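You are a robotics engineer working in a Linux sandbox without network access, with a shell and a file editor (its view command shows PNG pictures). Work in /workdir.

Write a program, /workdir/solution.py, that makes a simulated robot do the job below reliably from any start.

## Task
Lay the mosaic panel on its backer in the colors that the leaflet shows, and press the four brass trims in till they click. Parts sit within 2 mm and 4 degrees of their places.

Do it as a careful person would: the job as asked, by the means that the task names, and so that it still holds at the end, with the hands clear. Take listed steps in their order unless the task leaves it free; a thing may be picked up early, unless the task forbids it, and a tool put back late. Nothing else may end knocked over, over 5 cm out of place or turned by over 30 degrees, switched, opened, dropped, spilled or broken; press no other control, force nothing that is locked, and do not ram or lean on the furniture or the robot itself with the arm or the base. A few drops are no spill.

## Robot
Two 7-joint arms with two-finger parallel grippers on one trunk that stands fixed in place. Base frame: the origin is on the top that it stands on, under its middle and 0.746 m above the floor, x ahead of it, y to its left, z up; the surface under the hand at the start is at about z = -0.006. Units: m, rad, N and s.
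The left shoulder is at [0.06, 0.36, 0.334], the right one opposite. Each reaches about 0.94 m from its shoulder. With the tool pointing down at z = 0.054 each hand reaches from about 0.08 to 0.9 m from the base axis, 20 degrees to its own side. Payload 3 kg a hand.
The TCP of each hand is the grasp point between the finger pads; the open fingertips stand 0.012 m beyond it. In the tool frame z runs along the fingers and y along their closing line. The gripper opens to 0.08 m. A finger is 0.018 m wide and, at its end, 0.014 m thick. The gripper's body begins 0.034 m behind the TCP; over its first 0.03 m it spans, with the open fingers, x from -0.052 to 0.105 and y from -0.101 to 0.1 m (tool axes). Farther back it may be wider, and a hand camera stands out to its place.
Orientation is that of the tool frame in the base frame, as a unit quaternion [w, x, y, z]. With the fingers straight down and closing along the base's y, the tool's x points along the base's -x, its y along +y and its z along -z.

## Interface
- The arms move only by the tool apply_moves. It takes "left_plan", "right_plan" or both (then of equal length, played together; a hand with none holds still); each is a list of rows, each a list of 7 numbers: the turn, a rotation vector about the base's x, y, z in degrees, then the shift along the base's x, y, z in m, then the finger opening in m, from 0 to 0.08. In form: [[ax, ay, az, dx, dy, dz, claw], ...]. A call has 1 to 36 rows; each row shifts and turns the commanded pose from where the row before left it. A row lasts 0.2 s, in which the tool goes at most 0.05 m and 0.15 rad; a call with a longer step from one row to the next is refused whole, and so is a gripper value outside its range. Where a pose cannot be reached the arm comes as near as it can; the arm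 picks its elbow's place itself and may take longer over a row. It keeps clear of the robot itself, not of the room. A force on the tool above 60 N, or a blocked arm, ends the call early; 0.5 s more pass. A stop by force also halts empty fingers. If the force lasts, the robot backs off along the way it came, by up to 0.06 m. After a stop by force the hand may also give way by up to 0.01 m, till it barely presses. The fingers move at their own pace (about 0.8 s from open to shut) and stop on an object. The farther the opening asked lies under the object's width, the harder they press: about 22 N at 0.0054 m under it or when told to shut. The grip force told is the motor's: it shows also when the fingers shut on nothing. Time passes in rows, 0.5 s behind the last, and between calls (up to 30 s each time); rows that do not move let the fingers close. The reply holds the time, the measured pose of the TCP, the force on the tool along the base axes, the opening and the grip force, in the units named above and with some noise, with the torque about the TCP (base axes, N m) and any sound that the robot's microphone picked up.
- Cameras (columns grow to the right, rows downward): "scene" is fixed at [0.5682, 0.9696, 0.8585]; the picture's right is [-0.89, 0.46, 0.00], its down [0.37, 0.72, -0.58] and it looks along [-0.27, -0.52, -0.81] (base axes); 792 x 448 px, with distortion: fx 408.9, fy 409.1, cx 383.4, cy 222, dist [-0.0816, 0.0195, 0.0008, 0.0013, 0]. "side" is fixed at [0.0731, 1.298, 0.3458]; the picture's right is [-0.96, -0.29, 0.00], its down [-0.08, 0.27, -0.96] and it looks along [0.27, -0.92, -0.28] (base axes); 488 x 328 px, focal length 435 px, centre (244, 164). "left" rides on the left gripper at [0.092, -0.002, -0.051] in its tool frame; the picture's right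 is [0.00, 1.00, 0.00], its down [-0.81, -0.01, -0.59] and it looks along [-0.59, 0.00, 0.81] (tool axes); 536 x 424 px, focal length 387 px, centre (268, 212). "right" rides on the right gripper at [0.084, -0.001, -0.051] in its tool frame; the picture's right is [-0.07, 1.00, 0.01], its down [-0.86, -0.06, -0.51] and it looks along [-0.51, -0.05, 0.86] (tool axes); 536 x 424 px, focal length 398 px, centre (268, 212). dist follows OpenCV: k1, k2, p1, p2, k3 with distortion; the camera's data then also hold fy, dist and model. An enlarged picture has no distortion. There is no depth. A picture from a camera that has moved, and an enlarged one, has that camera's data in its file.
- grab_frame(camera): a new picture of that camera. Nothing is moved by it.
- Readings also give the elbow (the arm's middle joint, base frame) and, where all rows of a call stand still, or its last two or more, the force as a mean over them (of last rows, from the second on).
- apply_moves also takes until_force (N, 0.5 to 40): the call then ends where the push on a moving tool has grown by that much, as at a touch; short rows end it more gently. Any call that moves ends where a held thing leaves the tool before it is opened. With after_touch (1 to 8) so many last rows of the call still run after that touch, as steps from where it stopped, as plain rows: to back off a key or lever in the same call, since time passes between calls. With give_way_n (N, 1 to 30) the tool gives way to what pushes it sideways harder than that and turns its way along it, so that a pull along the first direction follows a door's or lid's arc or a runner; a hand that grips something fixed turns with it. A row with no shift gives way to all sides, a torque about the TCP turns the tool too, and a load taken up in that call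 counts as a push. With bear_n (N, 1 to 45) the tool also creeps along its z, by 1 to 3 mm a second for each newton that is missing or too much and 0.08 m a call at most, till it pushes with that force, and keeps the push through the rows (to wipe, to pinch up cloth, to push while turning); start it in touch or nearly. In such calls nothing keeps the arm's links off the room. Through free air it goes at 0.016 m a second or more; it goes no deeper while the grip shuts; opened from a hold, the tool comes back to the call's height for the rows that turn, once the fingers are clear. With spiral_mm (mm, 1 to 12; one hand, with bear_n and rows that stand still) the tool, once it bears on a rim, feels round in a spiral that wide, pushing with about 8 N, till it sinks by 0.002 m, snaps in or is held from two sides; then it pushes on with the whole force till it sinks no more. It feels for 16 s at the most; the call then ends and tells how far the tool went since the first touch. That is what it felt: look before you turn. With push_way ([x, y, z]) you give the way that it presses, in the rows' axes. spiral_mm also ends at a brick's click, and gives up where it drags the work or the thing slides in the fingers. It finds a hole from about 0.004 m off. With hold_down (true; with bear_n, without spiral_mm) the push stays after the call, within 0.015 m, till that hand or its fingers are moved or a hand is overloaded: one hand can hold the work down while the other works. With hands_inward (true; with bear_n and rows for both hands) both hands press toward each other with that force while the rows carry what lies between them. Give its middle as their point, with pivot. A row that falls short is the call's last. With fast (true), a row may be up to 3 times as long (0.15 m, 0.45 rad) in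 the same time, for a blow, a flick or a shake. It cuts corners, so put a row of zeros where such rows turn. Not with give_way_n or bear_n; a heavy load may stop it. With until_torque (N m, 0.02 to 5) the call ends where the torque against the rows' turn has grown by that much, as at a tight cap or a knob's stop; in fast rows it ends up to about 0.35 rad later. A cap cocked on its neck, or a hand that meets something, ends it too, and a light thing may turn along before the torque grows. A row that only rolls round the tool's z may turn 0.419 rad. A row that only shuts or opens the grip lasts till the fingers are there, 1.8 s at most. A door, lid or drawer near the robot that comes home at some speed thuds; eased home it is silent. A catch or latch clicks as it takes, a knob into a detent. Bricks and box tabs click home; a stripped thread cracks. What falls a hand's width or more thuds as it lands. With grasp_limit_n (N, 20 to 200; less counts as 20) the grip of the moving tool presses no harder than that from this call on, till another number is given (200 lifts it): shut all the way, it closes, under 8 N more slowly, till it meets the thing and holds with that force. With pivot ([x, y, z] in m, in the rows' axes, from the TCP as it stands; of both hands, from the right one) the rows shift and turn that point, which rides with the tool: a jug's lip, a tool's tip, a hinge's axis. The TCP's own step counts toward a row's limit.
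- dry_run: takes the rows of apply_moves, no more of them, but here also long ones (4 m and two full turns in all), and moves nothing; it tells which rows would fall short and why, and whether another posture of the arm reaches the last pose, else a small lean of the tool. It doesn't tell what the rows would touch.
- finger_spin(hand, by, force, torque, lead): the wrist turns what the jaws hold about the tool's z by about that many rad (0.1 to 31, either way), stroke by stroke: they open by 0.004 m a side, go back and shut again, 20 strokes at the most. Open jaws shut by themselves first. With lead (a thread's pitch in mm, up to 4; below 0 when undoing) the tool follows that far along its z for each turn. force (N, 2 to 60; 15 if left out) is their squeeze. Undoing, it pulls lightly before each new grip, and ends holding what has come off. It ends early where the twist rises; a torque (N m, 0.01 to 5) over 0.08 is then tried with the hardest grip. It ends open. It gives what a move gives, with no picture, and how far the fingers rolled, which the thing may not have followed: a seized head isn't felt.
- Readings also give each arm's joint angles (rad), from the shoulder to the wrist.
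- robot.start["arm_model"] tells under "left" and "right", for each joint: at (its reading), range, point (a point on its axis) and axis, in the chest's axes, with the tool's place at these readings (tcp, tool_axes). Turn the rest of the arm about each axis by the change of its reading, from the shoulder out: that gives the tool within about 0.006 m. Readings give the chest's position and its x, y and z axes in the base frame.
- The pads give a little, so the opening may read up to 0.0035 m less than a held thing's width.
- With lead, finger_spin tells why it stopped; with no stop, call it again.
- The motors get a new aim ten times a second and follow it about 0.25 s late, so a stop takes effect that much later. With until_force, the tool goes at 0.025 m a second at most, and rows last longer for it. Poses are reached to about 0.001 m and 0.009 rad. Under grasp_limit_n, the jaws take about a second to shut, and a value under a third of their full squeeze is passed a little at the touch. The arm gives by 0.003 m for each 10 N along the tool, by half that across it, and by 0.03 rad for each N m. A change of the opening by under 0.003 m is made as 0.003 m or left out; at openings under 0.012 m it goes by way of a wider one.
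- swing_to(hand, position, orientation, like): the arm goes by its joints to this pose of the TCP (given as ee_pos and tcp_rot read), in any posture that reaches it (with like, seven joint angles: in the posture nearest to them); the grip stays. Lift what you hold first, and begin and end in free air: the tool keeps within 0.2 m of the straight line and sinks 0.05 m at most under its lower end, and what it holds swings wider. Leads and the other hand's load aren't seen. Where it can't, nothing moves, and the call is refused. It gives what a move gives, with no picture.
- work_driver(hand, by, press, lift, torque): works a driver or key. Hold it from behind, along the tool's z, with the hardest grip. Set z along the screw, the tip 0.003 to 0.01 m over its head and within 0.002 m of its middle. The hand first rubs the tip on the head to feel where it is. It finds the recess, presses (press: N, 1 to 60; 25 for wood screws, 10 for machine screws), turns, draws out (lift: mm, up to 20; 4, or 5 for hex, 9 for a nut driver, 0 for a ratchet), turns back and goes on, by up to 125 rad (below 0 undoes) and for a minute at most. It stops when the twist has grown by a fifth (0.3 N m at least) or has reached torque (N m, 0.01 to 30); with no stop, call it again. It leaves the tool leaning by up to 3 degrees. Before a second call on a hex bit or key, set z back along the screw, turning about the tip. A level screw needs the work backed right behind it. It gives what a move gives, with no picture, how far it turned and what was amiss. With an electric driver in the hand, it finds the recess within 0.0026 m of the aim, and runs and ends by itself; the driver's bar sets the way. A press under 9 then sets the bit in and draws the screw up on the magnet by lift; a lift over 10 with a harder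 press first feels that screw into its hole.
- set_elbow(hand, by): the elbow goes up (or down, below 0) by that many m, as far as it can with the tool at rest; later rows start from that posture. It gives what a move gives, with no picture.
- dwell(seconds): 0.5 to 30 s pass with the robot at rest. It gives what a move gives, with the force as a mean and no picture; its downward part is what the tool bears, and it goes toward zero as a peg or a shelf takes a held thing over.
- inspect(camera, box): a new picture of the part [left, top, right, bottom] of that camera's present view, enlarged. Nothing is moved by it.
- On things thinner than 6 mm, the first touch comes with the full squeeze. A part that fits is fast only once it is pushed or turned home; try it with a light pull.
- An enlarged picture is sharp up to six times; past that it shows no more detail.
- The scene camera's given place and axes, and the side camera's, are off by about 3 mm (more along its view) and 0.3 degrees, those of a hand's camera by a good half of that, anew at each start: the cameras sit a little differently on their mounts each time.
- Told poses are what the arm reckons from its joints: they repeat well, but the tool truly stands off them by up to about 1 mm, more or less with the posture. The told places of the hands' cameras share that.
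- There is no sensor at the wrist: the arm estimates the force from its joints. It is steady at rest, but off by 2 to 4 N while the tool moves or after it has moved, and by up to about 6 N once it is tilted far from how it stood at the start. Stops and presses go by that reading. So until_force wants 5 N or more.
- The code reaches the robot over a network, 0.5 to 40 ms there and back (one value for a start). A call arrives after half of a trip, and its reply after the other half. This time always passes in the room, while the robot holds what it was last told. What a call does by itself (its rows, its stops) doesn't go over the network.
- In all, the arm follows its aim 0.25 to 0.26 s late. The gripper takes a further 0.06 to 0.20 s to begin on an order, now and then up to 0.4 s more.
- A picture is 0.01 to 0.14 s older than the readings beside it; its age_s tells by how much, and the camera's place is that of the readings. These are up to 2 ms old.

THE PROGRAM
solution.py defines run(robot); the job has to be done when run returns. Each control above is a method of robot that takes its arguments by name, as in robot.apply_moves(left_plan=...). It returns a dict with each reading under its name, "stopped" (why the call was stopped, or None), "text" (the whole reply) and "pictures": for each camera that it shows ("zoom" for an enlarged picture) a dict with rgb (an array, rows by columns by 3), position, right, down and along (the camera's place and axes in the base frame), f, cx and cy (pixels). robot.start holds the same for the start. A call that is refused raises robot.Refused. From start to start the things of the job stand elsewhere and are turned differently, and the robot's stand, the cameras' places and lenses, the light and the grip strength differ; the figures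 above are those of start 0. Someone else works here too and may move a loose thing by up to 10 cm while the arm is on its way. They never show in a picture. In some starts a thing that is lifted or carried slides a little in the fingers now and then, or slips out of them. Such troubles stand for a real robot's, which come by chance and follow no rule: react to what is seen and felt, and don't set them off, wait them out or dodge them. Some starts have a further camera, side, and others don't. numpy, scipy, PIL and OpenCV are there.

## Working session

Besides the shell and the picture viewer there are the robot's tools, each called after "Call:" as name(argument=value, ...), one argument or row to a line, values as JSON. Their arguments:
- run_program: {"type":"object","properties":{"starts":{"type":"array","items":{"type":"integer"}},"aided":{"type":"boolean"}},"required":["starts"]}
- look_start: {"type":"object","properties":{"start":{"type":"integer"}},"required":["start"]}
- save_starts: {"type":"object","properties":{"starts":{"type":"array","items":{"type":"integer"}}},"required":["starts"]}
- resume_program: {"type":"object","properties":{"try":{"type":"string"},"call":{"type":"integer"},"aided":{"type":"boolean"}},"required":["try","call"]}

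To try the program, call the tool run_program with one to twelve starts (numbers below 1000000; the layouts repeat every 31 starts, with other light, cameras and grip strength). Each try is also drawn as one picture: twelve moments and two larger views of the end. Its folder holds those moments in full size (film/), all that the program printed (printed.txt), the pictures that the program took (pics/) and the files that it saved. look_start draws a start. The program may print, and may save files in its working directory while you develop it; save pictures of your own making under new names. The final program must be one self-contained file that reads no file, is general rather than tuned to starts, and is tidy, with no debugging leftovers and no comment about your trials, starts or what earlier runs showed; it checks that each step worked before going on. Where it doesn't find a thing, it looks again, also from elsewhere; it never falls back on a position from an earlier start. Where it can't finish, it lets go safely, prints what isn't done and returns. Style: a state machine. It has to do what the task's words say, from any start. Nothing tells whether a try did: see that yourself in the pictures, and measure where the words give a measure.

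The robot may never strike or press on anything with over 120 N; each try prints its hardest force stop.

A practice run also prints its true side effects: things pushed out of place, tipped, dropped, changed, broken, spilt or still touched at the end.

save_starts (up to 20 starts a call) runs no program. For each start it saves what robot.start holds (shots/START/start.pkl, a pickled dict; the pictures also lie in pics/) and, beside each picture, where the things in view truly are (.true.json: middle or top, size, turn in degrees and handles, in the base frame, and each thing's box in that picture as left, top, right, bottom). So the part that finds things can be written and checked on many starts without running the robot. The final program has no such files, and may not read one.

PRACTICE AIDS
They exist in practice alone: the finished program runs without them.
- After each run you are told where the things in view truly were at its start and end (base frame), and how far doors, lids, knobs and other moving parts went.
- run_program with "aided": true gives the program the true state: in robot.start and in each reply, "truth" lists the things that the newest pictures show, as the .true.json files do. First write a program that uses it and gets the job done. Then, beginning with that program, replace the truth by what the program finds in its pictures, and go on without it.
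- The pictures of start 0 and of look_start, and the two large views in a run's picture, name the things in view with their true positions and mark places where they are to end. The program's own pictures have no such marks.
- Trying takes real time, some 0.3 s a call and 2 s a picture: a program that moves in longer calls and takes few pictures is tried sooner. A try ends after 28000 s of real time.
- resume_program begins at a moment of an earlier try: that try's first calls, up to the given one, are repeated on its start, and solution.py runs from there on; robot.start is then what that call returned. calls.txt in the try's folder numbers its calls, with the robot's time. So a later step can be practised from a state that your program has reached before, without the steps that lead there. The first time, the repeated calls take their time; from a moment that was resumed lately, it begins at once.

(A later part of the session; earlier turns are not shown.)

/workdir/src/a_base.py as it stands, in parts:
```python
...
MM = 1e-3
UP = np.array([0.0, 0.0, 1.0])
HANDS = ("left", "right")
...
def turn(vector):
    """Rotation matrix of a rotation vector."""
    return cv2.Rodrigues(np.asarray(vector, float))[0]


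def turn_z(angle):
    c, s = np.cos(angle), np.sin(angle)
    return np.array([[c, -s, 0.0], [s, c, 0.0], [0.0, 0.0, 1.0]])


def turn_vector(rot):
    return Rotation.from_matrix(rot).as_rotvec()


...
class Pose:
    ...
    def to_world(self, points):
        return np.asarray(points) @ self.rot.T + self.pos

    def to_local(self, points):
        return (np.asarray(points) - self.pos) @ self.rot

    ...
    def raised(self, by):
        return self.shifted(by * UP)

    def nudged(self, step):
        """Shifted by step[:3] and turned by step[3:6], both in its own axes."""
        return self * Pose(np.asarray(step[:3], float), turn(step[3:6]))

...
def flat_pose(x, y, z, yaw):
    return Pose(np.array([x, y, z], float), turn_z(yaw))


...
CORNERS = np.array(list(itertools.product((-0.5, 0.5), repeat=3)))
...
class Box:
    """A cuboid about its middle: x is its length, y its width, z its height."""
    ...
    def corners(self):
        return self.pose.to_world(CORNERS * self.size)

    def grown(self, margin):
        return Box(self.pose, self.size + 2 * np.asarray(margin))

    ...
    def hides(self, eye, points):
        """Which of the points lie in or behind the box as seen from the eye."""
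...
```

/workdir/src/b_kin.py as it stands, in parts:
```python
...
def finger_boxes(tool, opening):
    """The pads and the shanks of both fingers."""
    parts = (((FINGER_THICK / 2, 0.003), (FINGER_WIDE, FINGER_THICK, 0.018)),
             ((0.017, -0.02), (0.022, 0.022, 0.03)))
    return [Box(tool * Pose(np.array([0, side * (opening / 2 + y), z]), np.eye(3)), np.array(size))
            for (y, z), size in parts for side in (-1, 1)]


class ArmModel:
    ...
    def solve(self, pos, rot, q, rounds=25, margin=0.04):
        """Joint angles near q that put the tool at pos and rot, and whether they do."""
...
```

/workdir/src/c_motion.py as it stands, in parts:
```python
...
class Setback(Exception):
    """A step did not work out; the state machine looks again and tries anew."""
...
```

```bash
cd /workdir; cat > src/d_kit.py <<'E'
# --------------------------------------------------------------------------
# The kit. These are its proportions; its scale is measured on the backer.
# The backer's frame lies under its middle: x runs along the rows, y away from the red mark.
# --------------------------------------------------------------------------

SIZES = {"short tile": (48, 23, 10), "medium tile": (73, 23, 10), "long tile": (98, 23, 10),
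         "short trim": (131, 12, 16), "long trim": (259, 12, 16)}
SIZES = {kind: np.array(size) * MM for kind, size in SIZES.items()}
TILES = [kind for kind in SIZES if kind.endswith("tile")]
PLATE = np.array([275, 179, 10]) * MM
FIELD = np.array([231, 135]) * MM                 # the area of the tiles' pockets
ROWS, ROW_PITCH, CHANNEL, JOINT = 5, 27 * MM, 16 * MM, 4 * MM
RIB_THICK, RIB_WALL, RIB_HIGH = 1.6 * MM, 2 * MM, 5 * MM


@dataclass(eq=False)
class Slot:
    """A place on the backer and what belongs in it."""
    kind: str
    colour: str
    x: float
    y: float
    yaw: float
    step: int
    filled: bool = False
    clicked: bool = False
    attempts: int = 0

    def __str__(self):
        return f"{self.colour} {self.kind} of step {self.step}"


@dataclass(eq=False)
class Part:
    """A loose tile or trim."""
    kind: str
    colour: str
    box: Box


@dataclass(frozen=True, eq=False)
class Backer:
    pose: Pose
    scale: float

    @property
    def box(self):
        size = (PLATE + RIB_HIGH * UP) * self.scale
        return Box(self.pose * flat_pose(0, 0, size[2] / 2, 0), size)

    def seat(self, slot):
        """The slot's part as it is to lie."""
        size = SIZES[slot.kind]
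        middle = np.array([slot.x, slot.y, PLATE[2] + size[2] / 2]) * self.scale
        return Box(self.pose * flat_pose(*middle, slot.yaw), size * self.scale)


def make_slots(rows):
    """The leaflet's steps: the rows from the far one to the red mark, the short trims, the long trims."""
    slots = []
    for number, row in enumerate(rows):
        x = -FIELD[0] / 2
        for kind, colour in row:
            pitch = SIZES[kind][0] + JOINT
            slots.append(Slot(kind, colour, x + pitch / 2, (ROWS // 2 - number) * ROW_PITCH, 0.0, number + 2))
            x += pitch
    x, y = (FIELD + CHANNEL) / 2
    slots += [Slot("short trim", "brass", side * x, 0.0, np.pi / 2, ROWS + 2) for side in (-1, 1)]
    slots += [Slot("long trim", "brass", 0.0, side * y, 0.0, ROWS + 3) for side in (-1, 1)]
    return slots


def rib_lines(slots):
    """The middle lines of the ribs, as pairs of (x, y) in the backer's frame."""
    x, y = FIELD / 2
    out_x, out_y = FIELD / 2 + CHANNEL
    lines = [((-x, at), (x, at)) for at in np.linspace(-y, y, ROWS + 1)]
    for side in (-1, 1):
        lines += [((-out_x, side * out_y), (out_x, side * out_y)),
                  ((side * x, -y), (side * x, y)), ((side * out_x, -y), (side * out_x, y))]
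    for slot in slots:
        end = slot.x + (SIZES[slot.kind][0] + JOINT) / 2
        if slot.kind in TILES and end < x - JOINT:
            lines.append(((end, slot.y - ROW_PITCH / 2), (end, slot.y + ROW_PITCH / 2)))
    return np.array(lines)


E
cat > src/e_vision.py <<'E'
# --------------------------------------------------------------------------
# Vision
# --------------------------------------------------------------------------

def pick_pixels(image, pixels):
    """Bilinear look-up of an array of pixel positions."""
    at = (pixels - 0.5).astype(np.float32).reshape(-1, pixels.shape[-2], 2)
    found = cv2.remap(image, at, None, cv2.INTER_LINEAR, borderMode=cv2.BORDER_REPLICATE)
    return found.reshape(*pixels.shape[:-1], *image.shape[2:])


def camera_pose(picture):
    axes = np.stack([picture["right"], picture["down"], picture["along"]], 1)
    return Pose(np.array(picture["position"], float), Rotation.from_matrix(axes).as_matrix())


class View:
    """A picture of a hand camera, with the camera's pose and the boxes that block its sight."""

    def __init__(self, picture, mount, blockers):
        self.rgb = picture["rgb"].astype(np.float32)
        self.log = cv2.GaussianBlur(np.log(self.rgb + 25), (0, 0), 0.6)
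        self.told = camera_pose(picture)
        self.pose = self.told * mount
        self.focal, self.centre = picture["f"], np.array([picture["cx"], picture["cy"]])
        self.shape = np.array(self.rgb.shape[1::-1])
        self.blockers = list(blockers)

    def project(self, points, pose=None):
        local = (pose or self.pose).to_local(points)
        return self.centre + self.focal * local[..., :2] / np.maximum(local[..., 2:], 1e-3)

    def sees(self, points, blockers=()):
        pixels = self.project(points)
        seen = np.all((pixels > 3) & (pixels < self.shape - 3), -1)
        for box in (*self.blockers, *blockers):
            seen &= ~box.hides(self.pose.pos, points)
        return seen

    def colours(self, points):
        return pick_pixels(self.rgb, self.project(points))


def grid(pose, half_x, half_y, step):
    """Points that cover a rectangle in the pose's x-y plane; rows run along y, columns along x."""
    nx, ny = int(half_x / step), int(half_y / step)
    x, y = np.meshgrid(np.arange(-nx, nx + 1) * step, np.arange(-ny, ny + 1) * step)
    return pose.to_world(np.stack([x, y, 0 * x], -1))


def pieces(start, end, length, trim):
    """A line, less trim at both ends, cut into pieces: rows of (middle, half vector)."""
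    span = np.linalg.norm(end - start)
    way = (end - start) / span
    count = max(1, int(round((span - 2 * trim) / length)))
    half = (span - 2 * trim) / count / 2
    return np.array([(start + way * (trim + half * (2 * i + 1)), way * half) for i in range(count)])


@dataclass
class Sightings:
    """Where pieces of a model's lines were found in a view."""
    view: View
    points: np.ndarray       # in the model's frame
    normals: np.ndarray      # across the line, in the picture
    pixels: np.ndarray
    weights: np.ndarray
    reach: np.ndarray        # how far it was looked for, in pixels

    def misses(self, points, camera=None):
        return np.sum((self.view.project(points, camera) - self.pixels) * self.normals, 1)

    def trust(self, misses):
        return self.weights / (1 + (misses / np.maximum(0.6, self.reach / 4)) ** 2) ** 2


def sight(view, pose, lines, reach, blockers, band=0.0, scale=1.0):
    """Look across each piece of a model for an edge, or for a dark band that is `band` high."""
    lines = lines.reshape(-1, 2, 3)
    ends = pose.to_world((lines[:, :1] + np.linspace(-1, 1, 7)[:, None] * lines[:, 1:]) * scale)
    seen = view.sees(ends[:, ::3], blockers).all(1)
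    if not seen.any():
        return None
    lines, ends = lines[seen], ends[seen]
    along, middle = view.project(ends), ends[:, 3]
    normals = (along[:, -1] - along[:, 0])[:, ::-1] * [1, -1]
    normals /= np.linalg.norm(normals, axis=1, keepdims=True) + 1e-9
    reach = np.clip(reach * view.focal / view.pose.to_local(middle)[:, 2], 1.5, 30)
    offsets = np.arange(-np.ceil(reach.max()) - 1, np.ceil(reach.max()) + 1.1, 0.5)

    def profile(shift):
        across = (offsets + np.reshape(shift, (-1, 1)))[:, None, :, None] * normals[:, None, None]
        return pick_pixels(view.log, along[:, :, None] + across).mean(1)

    if band:
        half = np.abs(np.sum((view.project(middle + band / 2 * UP) - along[:, 3]) * normals, 1))
        half = np.maximum(half, 1.0)
        sides = [(profile(side * (half + 0.9)) - profile(side * (half - 0.9))).mean(2) for side in (-1, 1)]
        response = np.clip(np.minimum(*sides) + sum(sides) / 2, 0, None)
    else:
        response = np.linalg.norm(profile(0.9) - profile(-0.9), axis=2)
    inner = response[:, 1:-1]
    peaks = (inner >= response[:, :-2]) & (inner > response[:, 2:]) & (np.abs(offsets[1:-1]) <= reach[:, None])
    merit = peaks * inner / (inner + 0.25) * np.exp(-0.5 * (offsets[1:-1] / reach[:, None]) ** 2)
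    row, best = np.arange(len(lines)), merit.argmax(1) + 1
    before, peak, after = response[row, best - 1], response[row, best], response[row, best + 1]
    found = offsets[best] + 0.25 * np.clip((after - before) / (2 * peak - before - after + 1e-9), -1, 1)
    weights = peaks.any(1) * peak ** 2 / (peak ** 2 + 0.06 ** 2)
    return Sightings(view, lines[:, 0], normals, along[:, 3] + found[:, None] * normals, weights, reach)


def adjust(values, prior, spread, misses, trust, rounds=3):
    """Robust least squares for values that are expected within spread of prior."""
    for _ in range(rounds):
        now = misses(values)
        weights = trust(now) / 0.5 ** 2
        slope = np.stack([(misses(values + 1e-5 * unit) - now) / 1e-5 for unit in np.eye(len(values))], 1)
        gram = slope.T @ (weights[:, None] * slope) + np.diag(spread ** -2.0)
        values = values - np.linalg.solve(gram, slope.T @ (weights * now) + (values - prior) / spread ** 2)
    return values


def fit_lines(look, place, spread, reaches):
    """Fit a model to its sightings. look(values, reach) sights it, place(values, points) poses it.

    Returns the values, the last sightings and how well each piece agrees (0 to 1).
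    """
    values, found = np.zeros(len(spread)), []

    def misses(trial):
        return np.concatenate([s.misses(place(trial, s.points)) for s in found])

    def trust(now):
        parts = np.split(now, np.cumsum([len(s.points) for s in found])[:-1])
        return np.concatenate([s.trust(part) for s, part in zip(found, parts)])

    for reach in reaches:
        found = [s for s in look(values, reach) if s]
        if not found:
            return values, found, np.zeros(0)
        values = adjust(values, 0 * values, np.asarray(spread, float), misses, trust)
    return values, found, np.concatenate([s.weights for s in found]) * np.exp(-(misses(values) / 1.1) ** 4)


def narrowing(reach):
    """Search widths that start at reach and end at a millimetre."""
    return np.geomspace(reach, MM, 2 + int(np.ceil(1.5 * np.log2(reach / MM))))


def rib_walls(slots, eye):
    """Pieces of the ribs' upright walls that face an eye (given in the backer's frame); they look dark."""
    walls = []
    for start, end in np.pad(rib_lines(slots), ((0, 0), (0, 0), (0, 1)), constant_values=PLATE[2] + RIB_WALL / 2):
        out = np.cross(end - start, UP) / np.linalg.norm(end - start)
        facing = (eye - start) @ out
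        if abs(facing) > 0.12 * (eye[2] - start[2]):
            out *= np.sign(facing) * RIB_THICK / 2
            walls.append(pieces(start + out, end + out, 8 * MM, 2.5 * MM))
    return np.concatenate(walls)


def fit_backer(views, backer, slots, blockers, reach, spread):
    """Refine the backer on its ribs. spread: (shift, height, tilt, yaw, scale). Also gives the agreement."""
    shift, height, tilt, yaw, scale = spread

    def moved(values):
        return Backer(backer.pose.nudged(values), backer.scale * (1 + values[6]))

    def look(values, width):
        at = moved(values)
        return [sight(view, at.pose, rib_walls(slots, at.pose.to_local(view.pose.pos) / at.scale), width,
                      [*blockers, *(at.seat(s).grown((MM, MM, 0)) for s in slots if s.filled)],
                      RIB_WALL * at.scale, at.scale) for view in views]

    def place(values, points):
        at = moved(values)
        return at.pose.to_world(points * at.scale)

    values, found, agreement = fit_lines(look, place, [shift, shift, height, tilt, tilt, yaw, scale], narrowing(reach))
    return moved(values), found, agreement


def box_edges(size, eye, top_only):
    """Pieces of the edges of a box that an eye (given in the box's frame) can see."""
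    facing = np.where(np.abs(eye) - size / 2 > 0.02 * np.linalg.norm(eye), np.sign(eye), 0)
    plainly = np.where(np.abs(eye) - size / 2 > 0.25 * np.linalg.norm(eye), facing, 0)
    edges = []
    for a, b in itertools.combinations(CORNERS, 2):
        faces = a + b
        if np.count_nonzero(faces) == 2 and (faces[2] > 0 or not top_only and np.any(faces * plainly > 0)):
            span = np.linalg.norm((b - a) * size)
            edges.append(pieces(a * size, b * size, max(4 * MM, span / 9), 1.8 * MM))
    return np.concatenate(edges)


def fit_box(views, box, blockers, reach, spread, top_only=False):
    """Refine a box on its edges, within spread (three shifts, three turns). Also gives a score from 0 to 1."""
    def look(values, width):
        at = box.pose.nudged(values)
        return [sight(view, at, box_edges(box.size, at.to_local(view.pose.pos), top_only), width, blockers)
                for view in views]

    values, found, agreement = fit_lines(look, lambda v, points: box.pose.nudged(v).to_world(points),
                                         spread, narrowing(reach))
    if not found:
        return box, 0.0
    at = np.concatenate([s.points for s in found]) / box.size
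    rims = [agreement[(at[:, 2] > 0.49) & (side * at[:, axis] > 0.499)] for axis in (0, 1) for side in (-1, 1)]
    worst = min(rim.mean() if len(rim) else 0.5 for rim in rims)
    return Box(box.pose.nudged(values), box.size), float(agreement.mean() + worst) / 2


def rectangles(view, middle, radius, sizes, step, least):
    """Rectangles of the given sizes whose outlines show in the level plane through middle.

    Returns (score, key of the size, pose), the best first.
    """
    points = grid(Pose(middle, np.eye(3)), radius, radius, step)
    blur = 0.4 * step * view.focal / np.linalg.norm(view.pose.pos - middle)
    plan = pick_pixels(cv2.GaussianBlur(view.log, (0, 0), blur), view.project(points))
    seen = view.sees(points).astype(np.float32)
    size, centre = len(plan), len(plan) // 2
    best = {key: np.zeros((2, size, size), np.float32) for key in sizes}
    for degrees in np.arange(0, 180, 2.5):
        warp = cv2.getRotationMatrix2D((centre, centre), degrees, 1)
        image = cv2.warpAffine(plan, warp, (size, size))
        valid = cv2.erode(cv2.warpAffine(seen, warp, (size, size)), np.ones((5, 5))) > 0.99
        steps = [cv2.blur(cv2.Sobel(image, -1, dx, 1 - dx, ksize=1), (5 - 4 * dx, 1 + 4 * dx)) for dx in (1, 0)]
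        steps = [np.sqrt(cv2.transform(s * s, np.ones((1, 3)))) for s in steps]
        ends, sides = (np.clip(a - 0.5 * b, 0, None) ** 2 * valid for a, b in (steps, steps[::-1]))
        ends, sides = ends / (ends + 0.1 ** 2), sides / (sides + 0.1 ** 2)
        for key, (length, width, _) in sizes.items():
            long, wide = round(length / step), round(width / step)
            end = cv2.blur(ends, (1, int(0.8 * wide) | 1))
            side = cv2.blur(sides, (int(0.9 * long) | 1, 1))
            four = [np.roll(end, long // 2, 1), np.roll(end, long // 2 - long, 1),
                    np.roll(side, wide // 2, 0), np.roll(side, wide // 2 - wide, 0)]
            crossing = cv2.dilate(end, np.ones((1, max(1, long - 9))))
            score = np.minimum.reduce(four) / 2 + sum(four) / 8 - 0.15 * crossing
            score[:, :long // 2] = score[:, -long // 2:] = 0
            score = cv2.warpAffine(score, warp, (size, size), flags=cv2.WARP_INVERSE_MAP | cv2.INTER_NEAREST)
            better = score > best[key][0]
            best[key][0][better], best[key][1][better] = score[better], np.radians(degrees)
    found = []
    for key, (score, yaw) in best.items():
        for row, column in np.argwhere((score > least) & (score >= ndimage.maximum_filter(score, 7))):
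            found.append((float(score[row, column]), key, Pose(points[row, column], turn_z(float(yaw[row, column])))))
    return sorted(found, key=lambda item: -item[0])


def aim_point(view, height):
    """Where the middle of the picture meets the level plane at that height."""
    way = view.pose.rot[:, 2]
    return view.pose.pos + way * (height - view.pose.pos[2]) / way[2]


def find_backer(view, table):
    """The backer in a view from high above, or None. Its scale and height are rough."""
    sizes = {scale: PLATE * scale for scale in np.arange(0.84, 1.17, 0.025)}
    for _, scale, pose in rectangles(view, aim_point(view, table + PLATE[2]), 0.4, sizes, 3.5 * MM, 0.35)[:8]:
        guess = Backer(pose.raised(-PLATE[2]), scale)
        backer, _, agreement = fit_backer([view], guess, [], [], 6 * MM, (0.01, 1e-5, 1e-4, 0.05, 0.03))
        marks = [view.colours(grid(backer.pose * flat_pose(0, side * (PLATE[1] / 2 - 2 * MM) * backer.scale,
                                                           PLATE[2], 0), 0.025, 0.004, MM)) for side in (-1, 1)]
        redness = [np.log(mark[..., 0].mean(1) / mark[..., 1:].mean(1).max(1)).max() for mark in marks]
        if len(agreement) > 60 and agreement.mean() > 0.4 and abs(redness[0] - redness[1]) > 0.15:
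            return backer if redness[0] > redness[1] else Backer(backer.pose * flat_pose(0, 0, 0, np.pi), backer.scale)
    return None


E
cat > dev.py <<'E'
import glob,pickle,sys,time
exec(''.join(open(f).read() for f in sorted(glob.glob('/workdir/src/*.py'))))
np.set_printoptions(precision=4,suppress=True,linewidth=200)
I=Pose(np.zeros(3),np.eye(3))
def rpose(r,h):
    w,x,y,z=r[h+'_tcp_rot']; return Pose(np.array(r[h+'_ee_pos']),Rotation.from_quat([x,y,z,w]).as_matrix())
def load(d):
    D=pickle.load(open(d+'/data.pkl','rb')); V=[]
    for e in D['data']:
        h=e['hand']; t=rpose(e['reply'],h)
        v=View(e['pic'],I,[b.grown(0.003) for b in finger_boxes(t,e['reply'][h+'_gripper_width'])]); v.tag=e['tag']; v.hand=h; v.tool=t; V.append(v)
    return V,D['truth']
def draw(view,found=(),boxes=(),k=1):
    im=cv2.resize(view.rgb[:,:,::-1].astype(np.uint8),None,fx=k,fy=k,interpolation=cv2.INTER_CUBIC)
    for s in found:
        if s.view is view:
            for p,w in zip(s.pixels,s.weights): cv2.circle(im,tuple(np.round((p*k-.5)*16).astype(int).tolist()),20,(0,int(255*w),int(255*(1-w))),-1,cv2.LINE_AA,4)
    for b in boxes:
        c=view.project(b.corners())*k-.5
        if np.abs(c).max()>5000: continue
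        for i,j in itertools.combinations(range(8),2):
            if np.count_nonzero(CORNERS[i]+CORNERS[j])==2: cv2.line(im,tuple(np.round(c[i]*16).astype(int).tolist()),tuple(np.round(c[j]*16).astype(int).tolist()),(255,0,255),1,cv2.LINE_AA,4)
    return im
def mont(ims,cols,name='m1.png'):
    h=max(i.shape[0] for i in ims); w=max(i.shape[1] for i in ims)
    ims=[cv2.copyMakeBorder(i,0,h-i.shape[0],0,w-i.shape[1],0) for i in ims]
    while len(ims)%cols: ims.append(ims[0]*0)
    cv2.imwrite('/workdir/'+name,np.vstack([np.hstack(ims[i:i+cols]) for i in range(0,len(ims),cols)]))
RUNS=sorted(glob.glob('/workdir/runs/00[78]*'))
E
cat > t1.py <<'E'
from dev import *
for d in RUNS:
    V,T=load(d); print(d[-8:],T[0]['centre'],T[0]['yaw'],T[0]['size'][0]/.275)
    for v in V:
        if v.tag=='survey':
            t=time.time(); b=find_backer(v,T[0]['foot_top_z'][0])
            if b:
                _,_,ag=fit_backer([v],b,[],[],2*MM,(0.01,1e-5,1e-4,0.05,0.03))
                print('   ',b.pose.pos,round(np.degrees(b.pose.yaw),1),round(b.scale,3),len(ag),ag.mean().round(2),'%.1fs'%(time.time()-t))
            else: print('    none',end='')
    print()
E
python3 t1.py
```

```text
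7_start7 [0.37, -0.079, 0.006] -89.0 1.0618181818181818
    none    [ 0.3661 -0.0775 -0.003 ] -89.1 1.066 152 0.88 1.0s
    [ 0.367  -0.0763 -0.003 ] -89.0 1.069 180 0.82 1.0s
    [ 0.3688 -0.0791 -0.003 ] -88.9 1.064 180 0.71 1.0s
    none
8_start0 [0.407, 0.365, 0.002] -104.0 0.9236363636363636
    none    none    [ 0.4103  0.3646 -0.006 ] -104.4 0.941 264 0.51 0.9s
    none    none    none
_start10 [0.348, -0.124, 0.006] -94.0 0.9781818181818182
    none    none    [ 0.3447 -0.1218 -0.002 ] -93.3 0.991 180 0.44 1.0s
    [ 0.3501 -0.1229 -0.002 ] -93.5 0.964 156 0.47 1.0s
    none
8_start2 [0.361, 0.415, -0.002] -90.0 0.9963636363636363
    none    [ 0.3621  0.4274 -0.01  ] -89.7 0.977 152 0.53 0.9s
    [ 0.3614  0.4143 -0.01  ] -89.6 0.995 120 0.74 1.0s
    none    none    none
8_start4 [0.372, -0.099, 0.0] -92.0 0.9636363636363636
    none    [ 0.3722 -0.0968 -0.008 ] -92.0 0.95 236 0.5 1.0s
    [ 0.3726 -0.0972 -0.008 ] -92.8 0.972 236 0.53 1.0s
    none    none
8_start9 [0.355, -0.058, 0.005] -88.0 0.9854545454545455
    none    none    [ 0.3505 -0.0457 -0.003 ] -88.0 0.959 176 0.42 1.0s
    [ 0.3552 -0.0571 -0.003 ] -87.8 0.987 208 0.69 1.0s
    none    none
```

```bash
cd /workdir; python3 - <<'E'
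s=open('src/e_vision.py').read()
s=s.replace('def rectangles(view, middle, radius, sizes, step, least):','def rectangles(view, middle, radius, sizes, step, contrast, least):')
s=s.replace('ends / (ends + 0.1 ** 2), sides / (sides + 0.1 ** 2)','ends / (ends + contrast ** 2), sides / (sides + contrast ** 2)')
a=s.index('def find_backer')
s=s[:a]+'''def find_backer(view, table):
    """The backer in a view from high above, or None. Its scale and height are rough."""
    sizes = {scale: PLATE * scale for scale in np.arange(0.84, 1.17, 0.015)}
    best, best_score = None, 0.45
    for _, scale, pose in rectangles(view, aim_point(view, table + PLATE[2]), 0.4, sizes, 3.5 * MM, 0.5, 0.15)[:10]:
        guess = Backer(pose.raised(-PLATE[2]), scale)
        backer, _, agreement = fit_backer([view], guess, [], [], 6 * MM, (0.01, 1e-5, 1e-4, 0.05, 0.03))
        marks = [view.colours(grid(backer.pose * flat_pose(0, side * (PLATE[1] / 2 - 2 * MM) * backer.scale,
                                                           PLATE[2], 0), 0.025, 0.004, MM)) for side in (-1, 1)]
        redness = [np.log(mark[..., 0].mean(1) / mark[..., 1:].mean(1).max(1)).max() for mark in marks]
        if len(agreement) > 60 and agreement.mean() > best_score and abs(redness[0] - redness[1]) > 0.15:
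            best_score = agreement.mean()
            best = Backer(backer.pose * flat_pose(0, 0, 0, np.pi * (redness[0] < redness[1])), backer.scale)
    return best


def calibrate(views, backer, slots, scale_spread):
    """A hand camera's true mount and the backer, from that camera's views of the backer out of several poses."""
    found = []
    for view in views:
        fits = [fit_backer([view], backer, slots, [], reach, (0.005, 0.005, 0.004, 0.02, 1e-5))
                for reach in (4 * MM, 8 * MM)]
        _, sightings, agreement = max(fits, key=lambda fit: fit[2].sum())
        if agreement.sum() > 0.5 * max(40, len(agreement)):
            found.append(replace(sightings[0], weights=agreement))
    if len(found) < 3:
        raise Setback("the backer was not seen well enough to gauge the camera")

    def unpack(values):
        mount = Pose(values[:3], turn(values[3:6]))
        return mount, Backer(backer.pose.nudged([*values[6:9], 0, 0, values[9]]), backer.scale * (1 + values[10]))

    def misses(values):
        mount, at = unpack(values)
        return np.concatenate([s.misses(at.pose.to_world(s.points * at.scale), (s.view.told * mount).nudged(slack))
                               for s, slack in zip(found, values[11:].reshape(-1, 6))])

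    spread = np.array([2.5 * MM] * 3 + [0.004] * 3 + [0.02] * 3 + [0.05, scale_spread]
                      + ([0.15 * MM] * 3 + [0.0005] * 3) * len(found))
    weights = np.concatenate([s.weights for s in found])
    return unpack(adjust(0 * spread, 0 * spread, spread, misses, lambda _: weights))


'''
open('src/e_vision.py','w').write(s)
E
cat >> dev.py <<'E'
K={'s':'short tile','m':'medium tile','l':'long tile'}; C={'wh':'white','bl':'black','br':'brown','gr':'green'}
_w='lwh sbl mbr mgr lbr swh sbr mwh lbl lgr mbl sbr mbr sgr lwh'.split()
ROWS0=[[(K[w[0]],C[w[1:]]) for w in _w[3*i:3*i+3]] for i in range(5)]
E
cat > t1.py <<'E'
from dev import *
ims=[]; S=make_slots(ROWS0); out={}
for d in RUNS:
    V,T=load(d); print(d[-8:],T[0]['centre'],T[0]['foot_top_z'],T[0]['yaw'],round(T[0]['size'][0]/.275,4))
    bs=[find_backer(v,0.0) for v in V if v.tag=='survey']
    print('  ',[(b.pose.pos[:2].round(3).tolist(),round(float(b.scale),3)) if b else None for b in bs])
    b=[b for b in bs if b][0]
    for h in HANDS:
        C_=[v for v in V if v.tag=='calib' and v.hand==h]
        if len(C_)<3: continue
        t=time.time(); m,b2=calibrate(C_,b,S,0.03)
        print('  ',h,len(C_),m.pos*1000,turn_vector(m.rot)*1000,b2.pose.pos,round(np.degrees(b2.pose.yaw),2),round(b2.scale,4),'%.1fs'%(time.time()-t))
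        out[d,h]=(m.pos,m.rot,b2.pose.pos,b2.pose.rot,b2.scale)
        o=[]
        for v in C_:
            v.pose=v.told*m; b3,f,ag=fit_backer([v],b2,S,[],2*MM,(0.005,0.005,1e-5,0.02,1e-5)); o.append('%.2f %s'%(ag.mean(),((b3.pose.pos-b2.pose.pos)*1000).round(1)))
            ims.append(draw(v,f))
        print('      ',*o)
mont(ims[:5]+ims[10:14],3); pickle.dump(out,open('cal.pkl','wb'))
E
python3 t1.py
```

```text
7_start7 [0.37, -0.079, 0.006] [-0.003, 0.014] -89.0 1.0618
   [None, ([0.366, -0.076], 1.059), ([0.367, -0.076], 1.062), ([0.369, -0.081], 1.057), None]
   left 5 [2.0514 1.1699 0.0888] [-0.0485  3.1593 -2.5169] [ 0.3695 -0.0787 -0.0028] -88.92 1.0701 0.5s
       0.85 [-0.3  0.2 -0.2] 0.80 [0.2 0.1 0. ] 0.78 [0.2 0.  0.2] 0.82 [0.1 0.5 0.2] 0.84 [-0.1 -0.4 -0.1]
   right 5 [ 0.0443  1.4929 -3.8402] [ 3.8863 -4.0293  3.3057] [ 0.3694 -0.0791 -0.0014] -89.16 1.0716 0.5s
       0.78 [0.  0.  0.2] 0.71 [ 0.2  0.1 -0. ] 0.74 [-0.  -0.3  0.2] 0.80 [-0.1  0.2  0.2] 0.79 [ 0.1 -0.2 -0.3]
8_start0 [0.407, 0.365, 0.002] [-0.006, 0.009] -104.0 0.9236
   [None, None, ([0.409, 0.366], 0.929), ([0.408, 0.365], 0.922), None, None]
   left 5 [ 1.4041  1.242  -0.6202] [ 1.6263 -4.1034 12.3865] [ 0.4085  0.3661 -0.0042] -105.06 0.9528 0.5s
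       0.54 [0.4 0.6 0.3] 0.67 [-0.2 -0.4  0.2] 0.42 [ 1.9  0.6 -0.7] 0.49 [ 0.3  0.3 -0.2] 0.63 [-0.1 -0.4 -0.6]
_start10 [0.348, -0.124, 0.006] [-0.002, 0.014] -94.0 0.9782
   [None, ([0.346, -0.122], 0.973), None, ([0.347, -0.124], 0.96), None]
   left 5 [3.0529 3.0462 1.8147] [0.3807 1.6915 3.1234] [ 0.3482 -0.125  -0.0006] -93.97 0.9944 0.4s
       0.59 [-0.3 -0.4 -0.1] 0.60 [-0.6  0.1 -0.5] 0.56 [-0.  -0.2 -1.1] 0.62 [0.1 0.3 0. ] 0.56 [-0.2 -0.3 -1.9]
   right 5 [ -0.0186   4.402  -11.2925] [ 3.7258  4.5229 -4.7298] [ 0.3476 -0.1244  0.0058] -93.5 0.991 0.4s
       0.65 [-0.3 -0.6 -1.2] 0.44 [ 0.3 -0.3 -0.8] 0.70 [ 0.1  0.3 -1.2] 0.65 [-0.3  0.1  0.3] 0.67 [0.2 0.2 1.9]
8_start2 [0.361, 0.415, -0.002] [-0.01, 0.006] -90.0 0.9964
   [None, ([0.36, 0.421], 0.978), ([0.361, 0.416], 0.973), None, None, None]
   left 4 [ 0.9338  2.3239 -3.2778] [7.2634 0.0307 4.2458] [ 0.3614  0.4152 -0.0086] -90.13 1.0028 0.3s
       0.85 [ 0.   0.2 -0.3] 0.79 [ 0.  -0.1 -0.2] 0.82 [0.  0.3 0.3] 0.76 [ 0.1 -0.2  0.2]
8_start4 [0.372, -0.099, 0.0] [-0.008, 0.008] -92.0 0.9636
   [None, ([0.369, -0.095], 0.951), ([0.371, -0.096], 0.956), ([0.369, -0.102], 0.949), None]
   left 5 [ 0.638  -3.3748  4.8343] [-3.4419 -2.9092 17.8024] [ 0.3724 -0.0971 -0.0133] -93.13 0.9876 0.5s
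       0.57 [-0.2 -4.2 -3.7] 0.32 [-0.4 -0.2  0.1] 0.61 [ 1.6 -1.1 -2.7] 0.59 [ 0.1 -1.1  0.2] 0.61 [-0.2 -0.1 -0.2]
   right 5 [-0.7369  1.1766 -0.1235] [-0.6681 -1.7299  3.5512] [ 0.3717 -0.0966 -0.0041] -92.52 0.961 0.4s
       0.37 [-0.8 -1.8 -0.2] 0.48 [-0.   0.9  0.3] 0.45 [-0.3  1.   0.6] 0.46 [ 0.3 -2.1  0.5] 0.52 [-0.1  0.6  1.9]
8_start9 [0.355, -0.058, 0.005] [-0.003, 0.013] -88.0 0.9855
   [None, None, ([0.354, -0.056], 0.98), ([0.355, -0.057], 0.981), ([0.357, -0.056], 0.981), None]
   left 5 [1.4442 1.7033 0.423 ] [ 3.94   -2.476  -2.5281] [ 0.3554 -0.0563 -0.0014] -87.55 0.9866 0.4s
       0.71 [-0.4  3.2  2.7] 0.71 [ 0.3 -0.1  1.4] 0.57 [ 1.3 -0.4  2.2] 0.69 [-0.3  1.2 -2.9] 0.37 [ 0.5  0.7 -1. ]
   right 5 [ 0.9926 -0.1426 -0.5728] [-1.5262 -2.6329  8.3103] [ 0.3556 -0.0587  0.0026] -88.25 0.9737 0.4s
       0.59 [-0.5  0.  -0.1] 0.72 [ 1.2 -0.3 -0. ] 0.60 [-0.8  0.9 -1.5] 0.60 [ 0.7 -0.2  0.7] 0.81 [0.2 0.4 3.5]
```

View /workdir/m1.png

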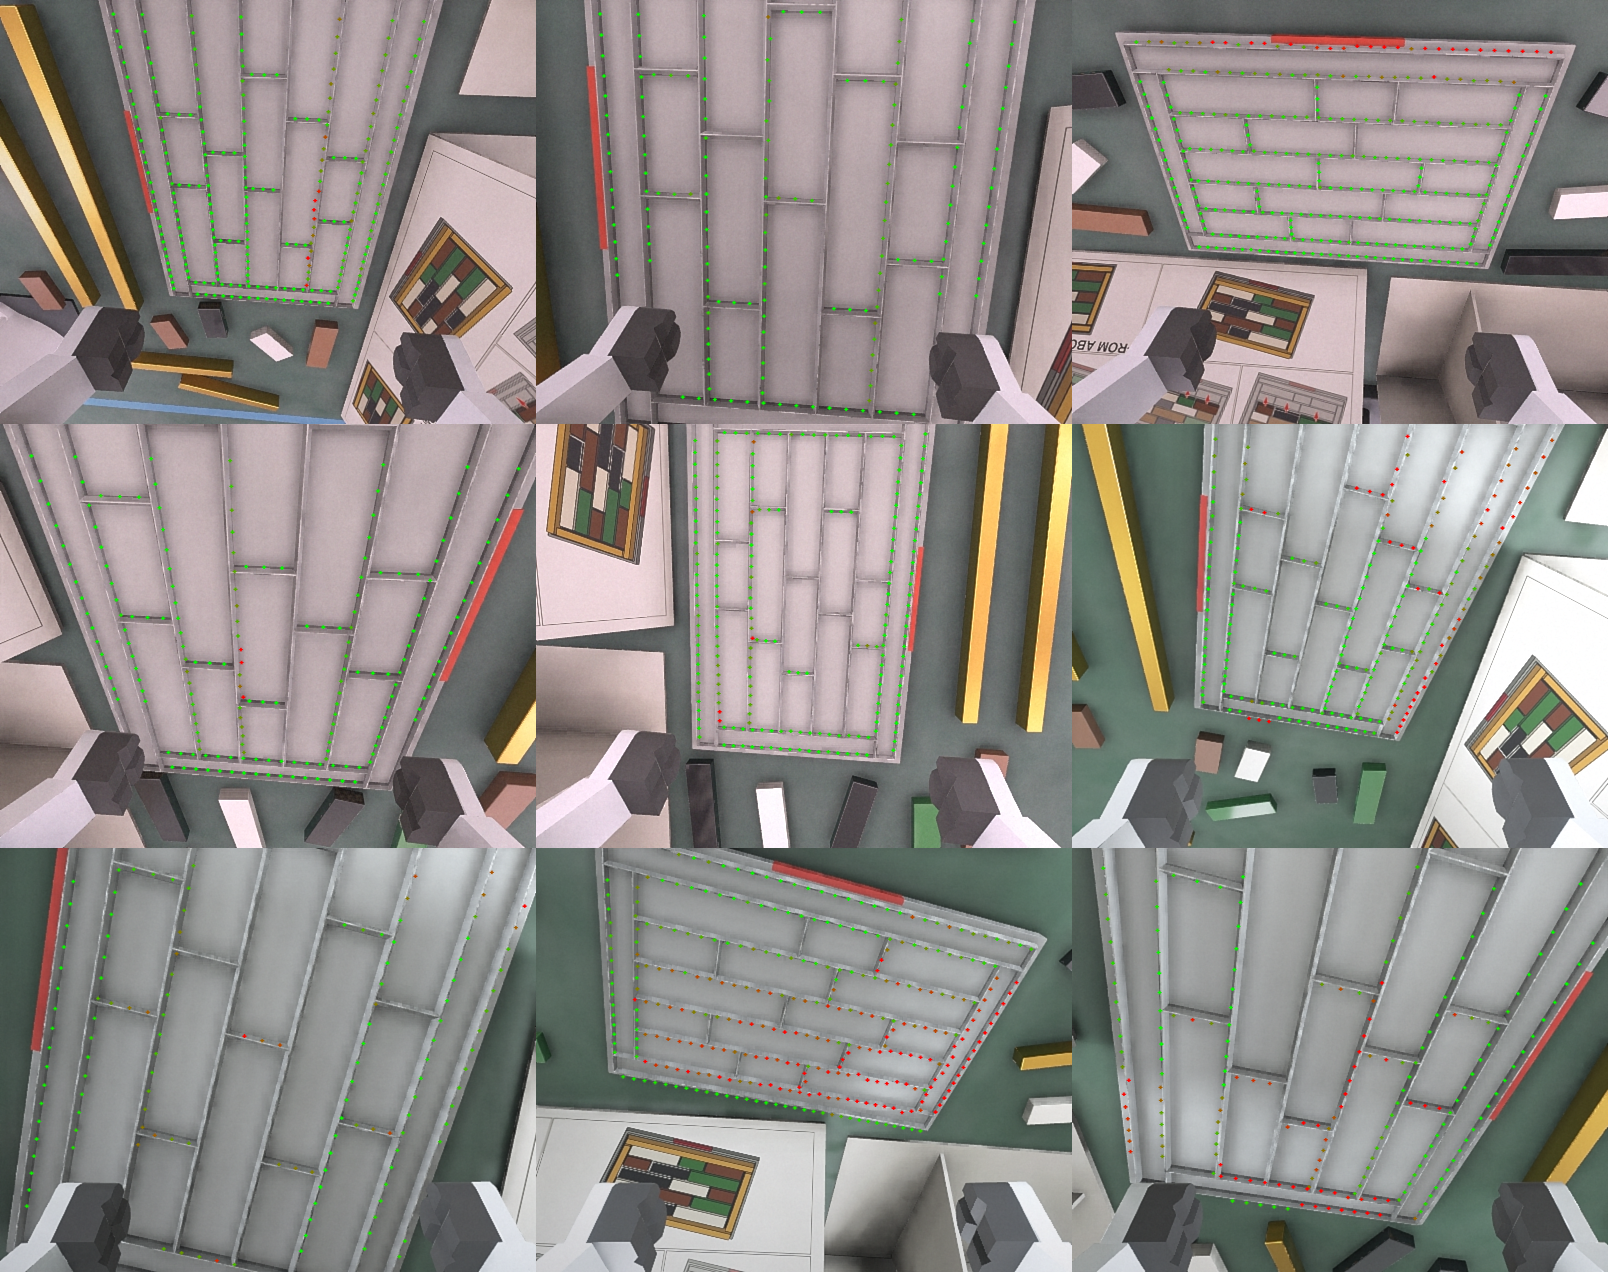

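```bash
cd /workdir; cat > t2.py <<'E'
from dev import *
ims=[]
for d in RUNS:
    V,T=load(d)
    C_=[v for v in V if v.tag=='calib' and v.hand=='left']
    v=C_[-2]
    im=v.rgb[60:200,130:400,::-1]
    lo,hi=np.percentile(im,[0.5,99.8]); im=np.clip((im-lo)/(hi-lo)*220+20,0,255)
    ims.append(cv2.resize(im.astype(np.uint8),None,fx=3,fy=3,interpolation=cv2.INTER_CUBIC))
mont(ims,2)
E
python3 t2.py
```

```text
(no output)
```

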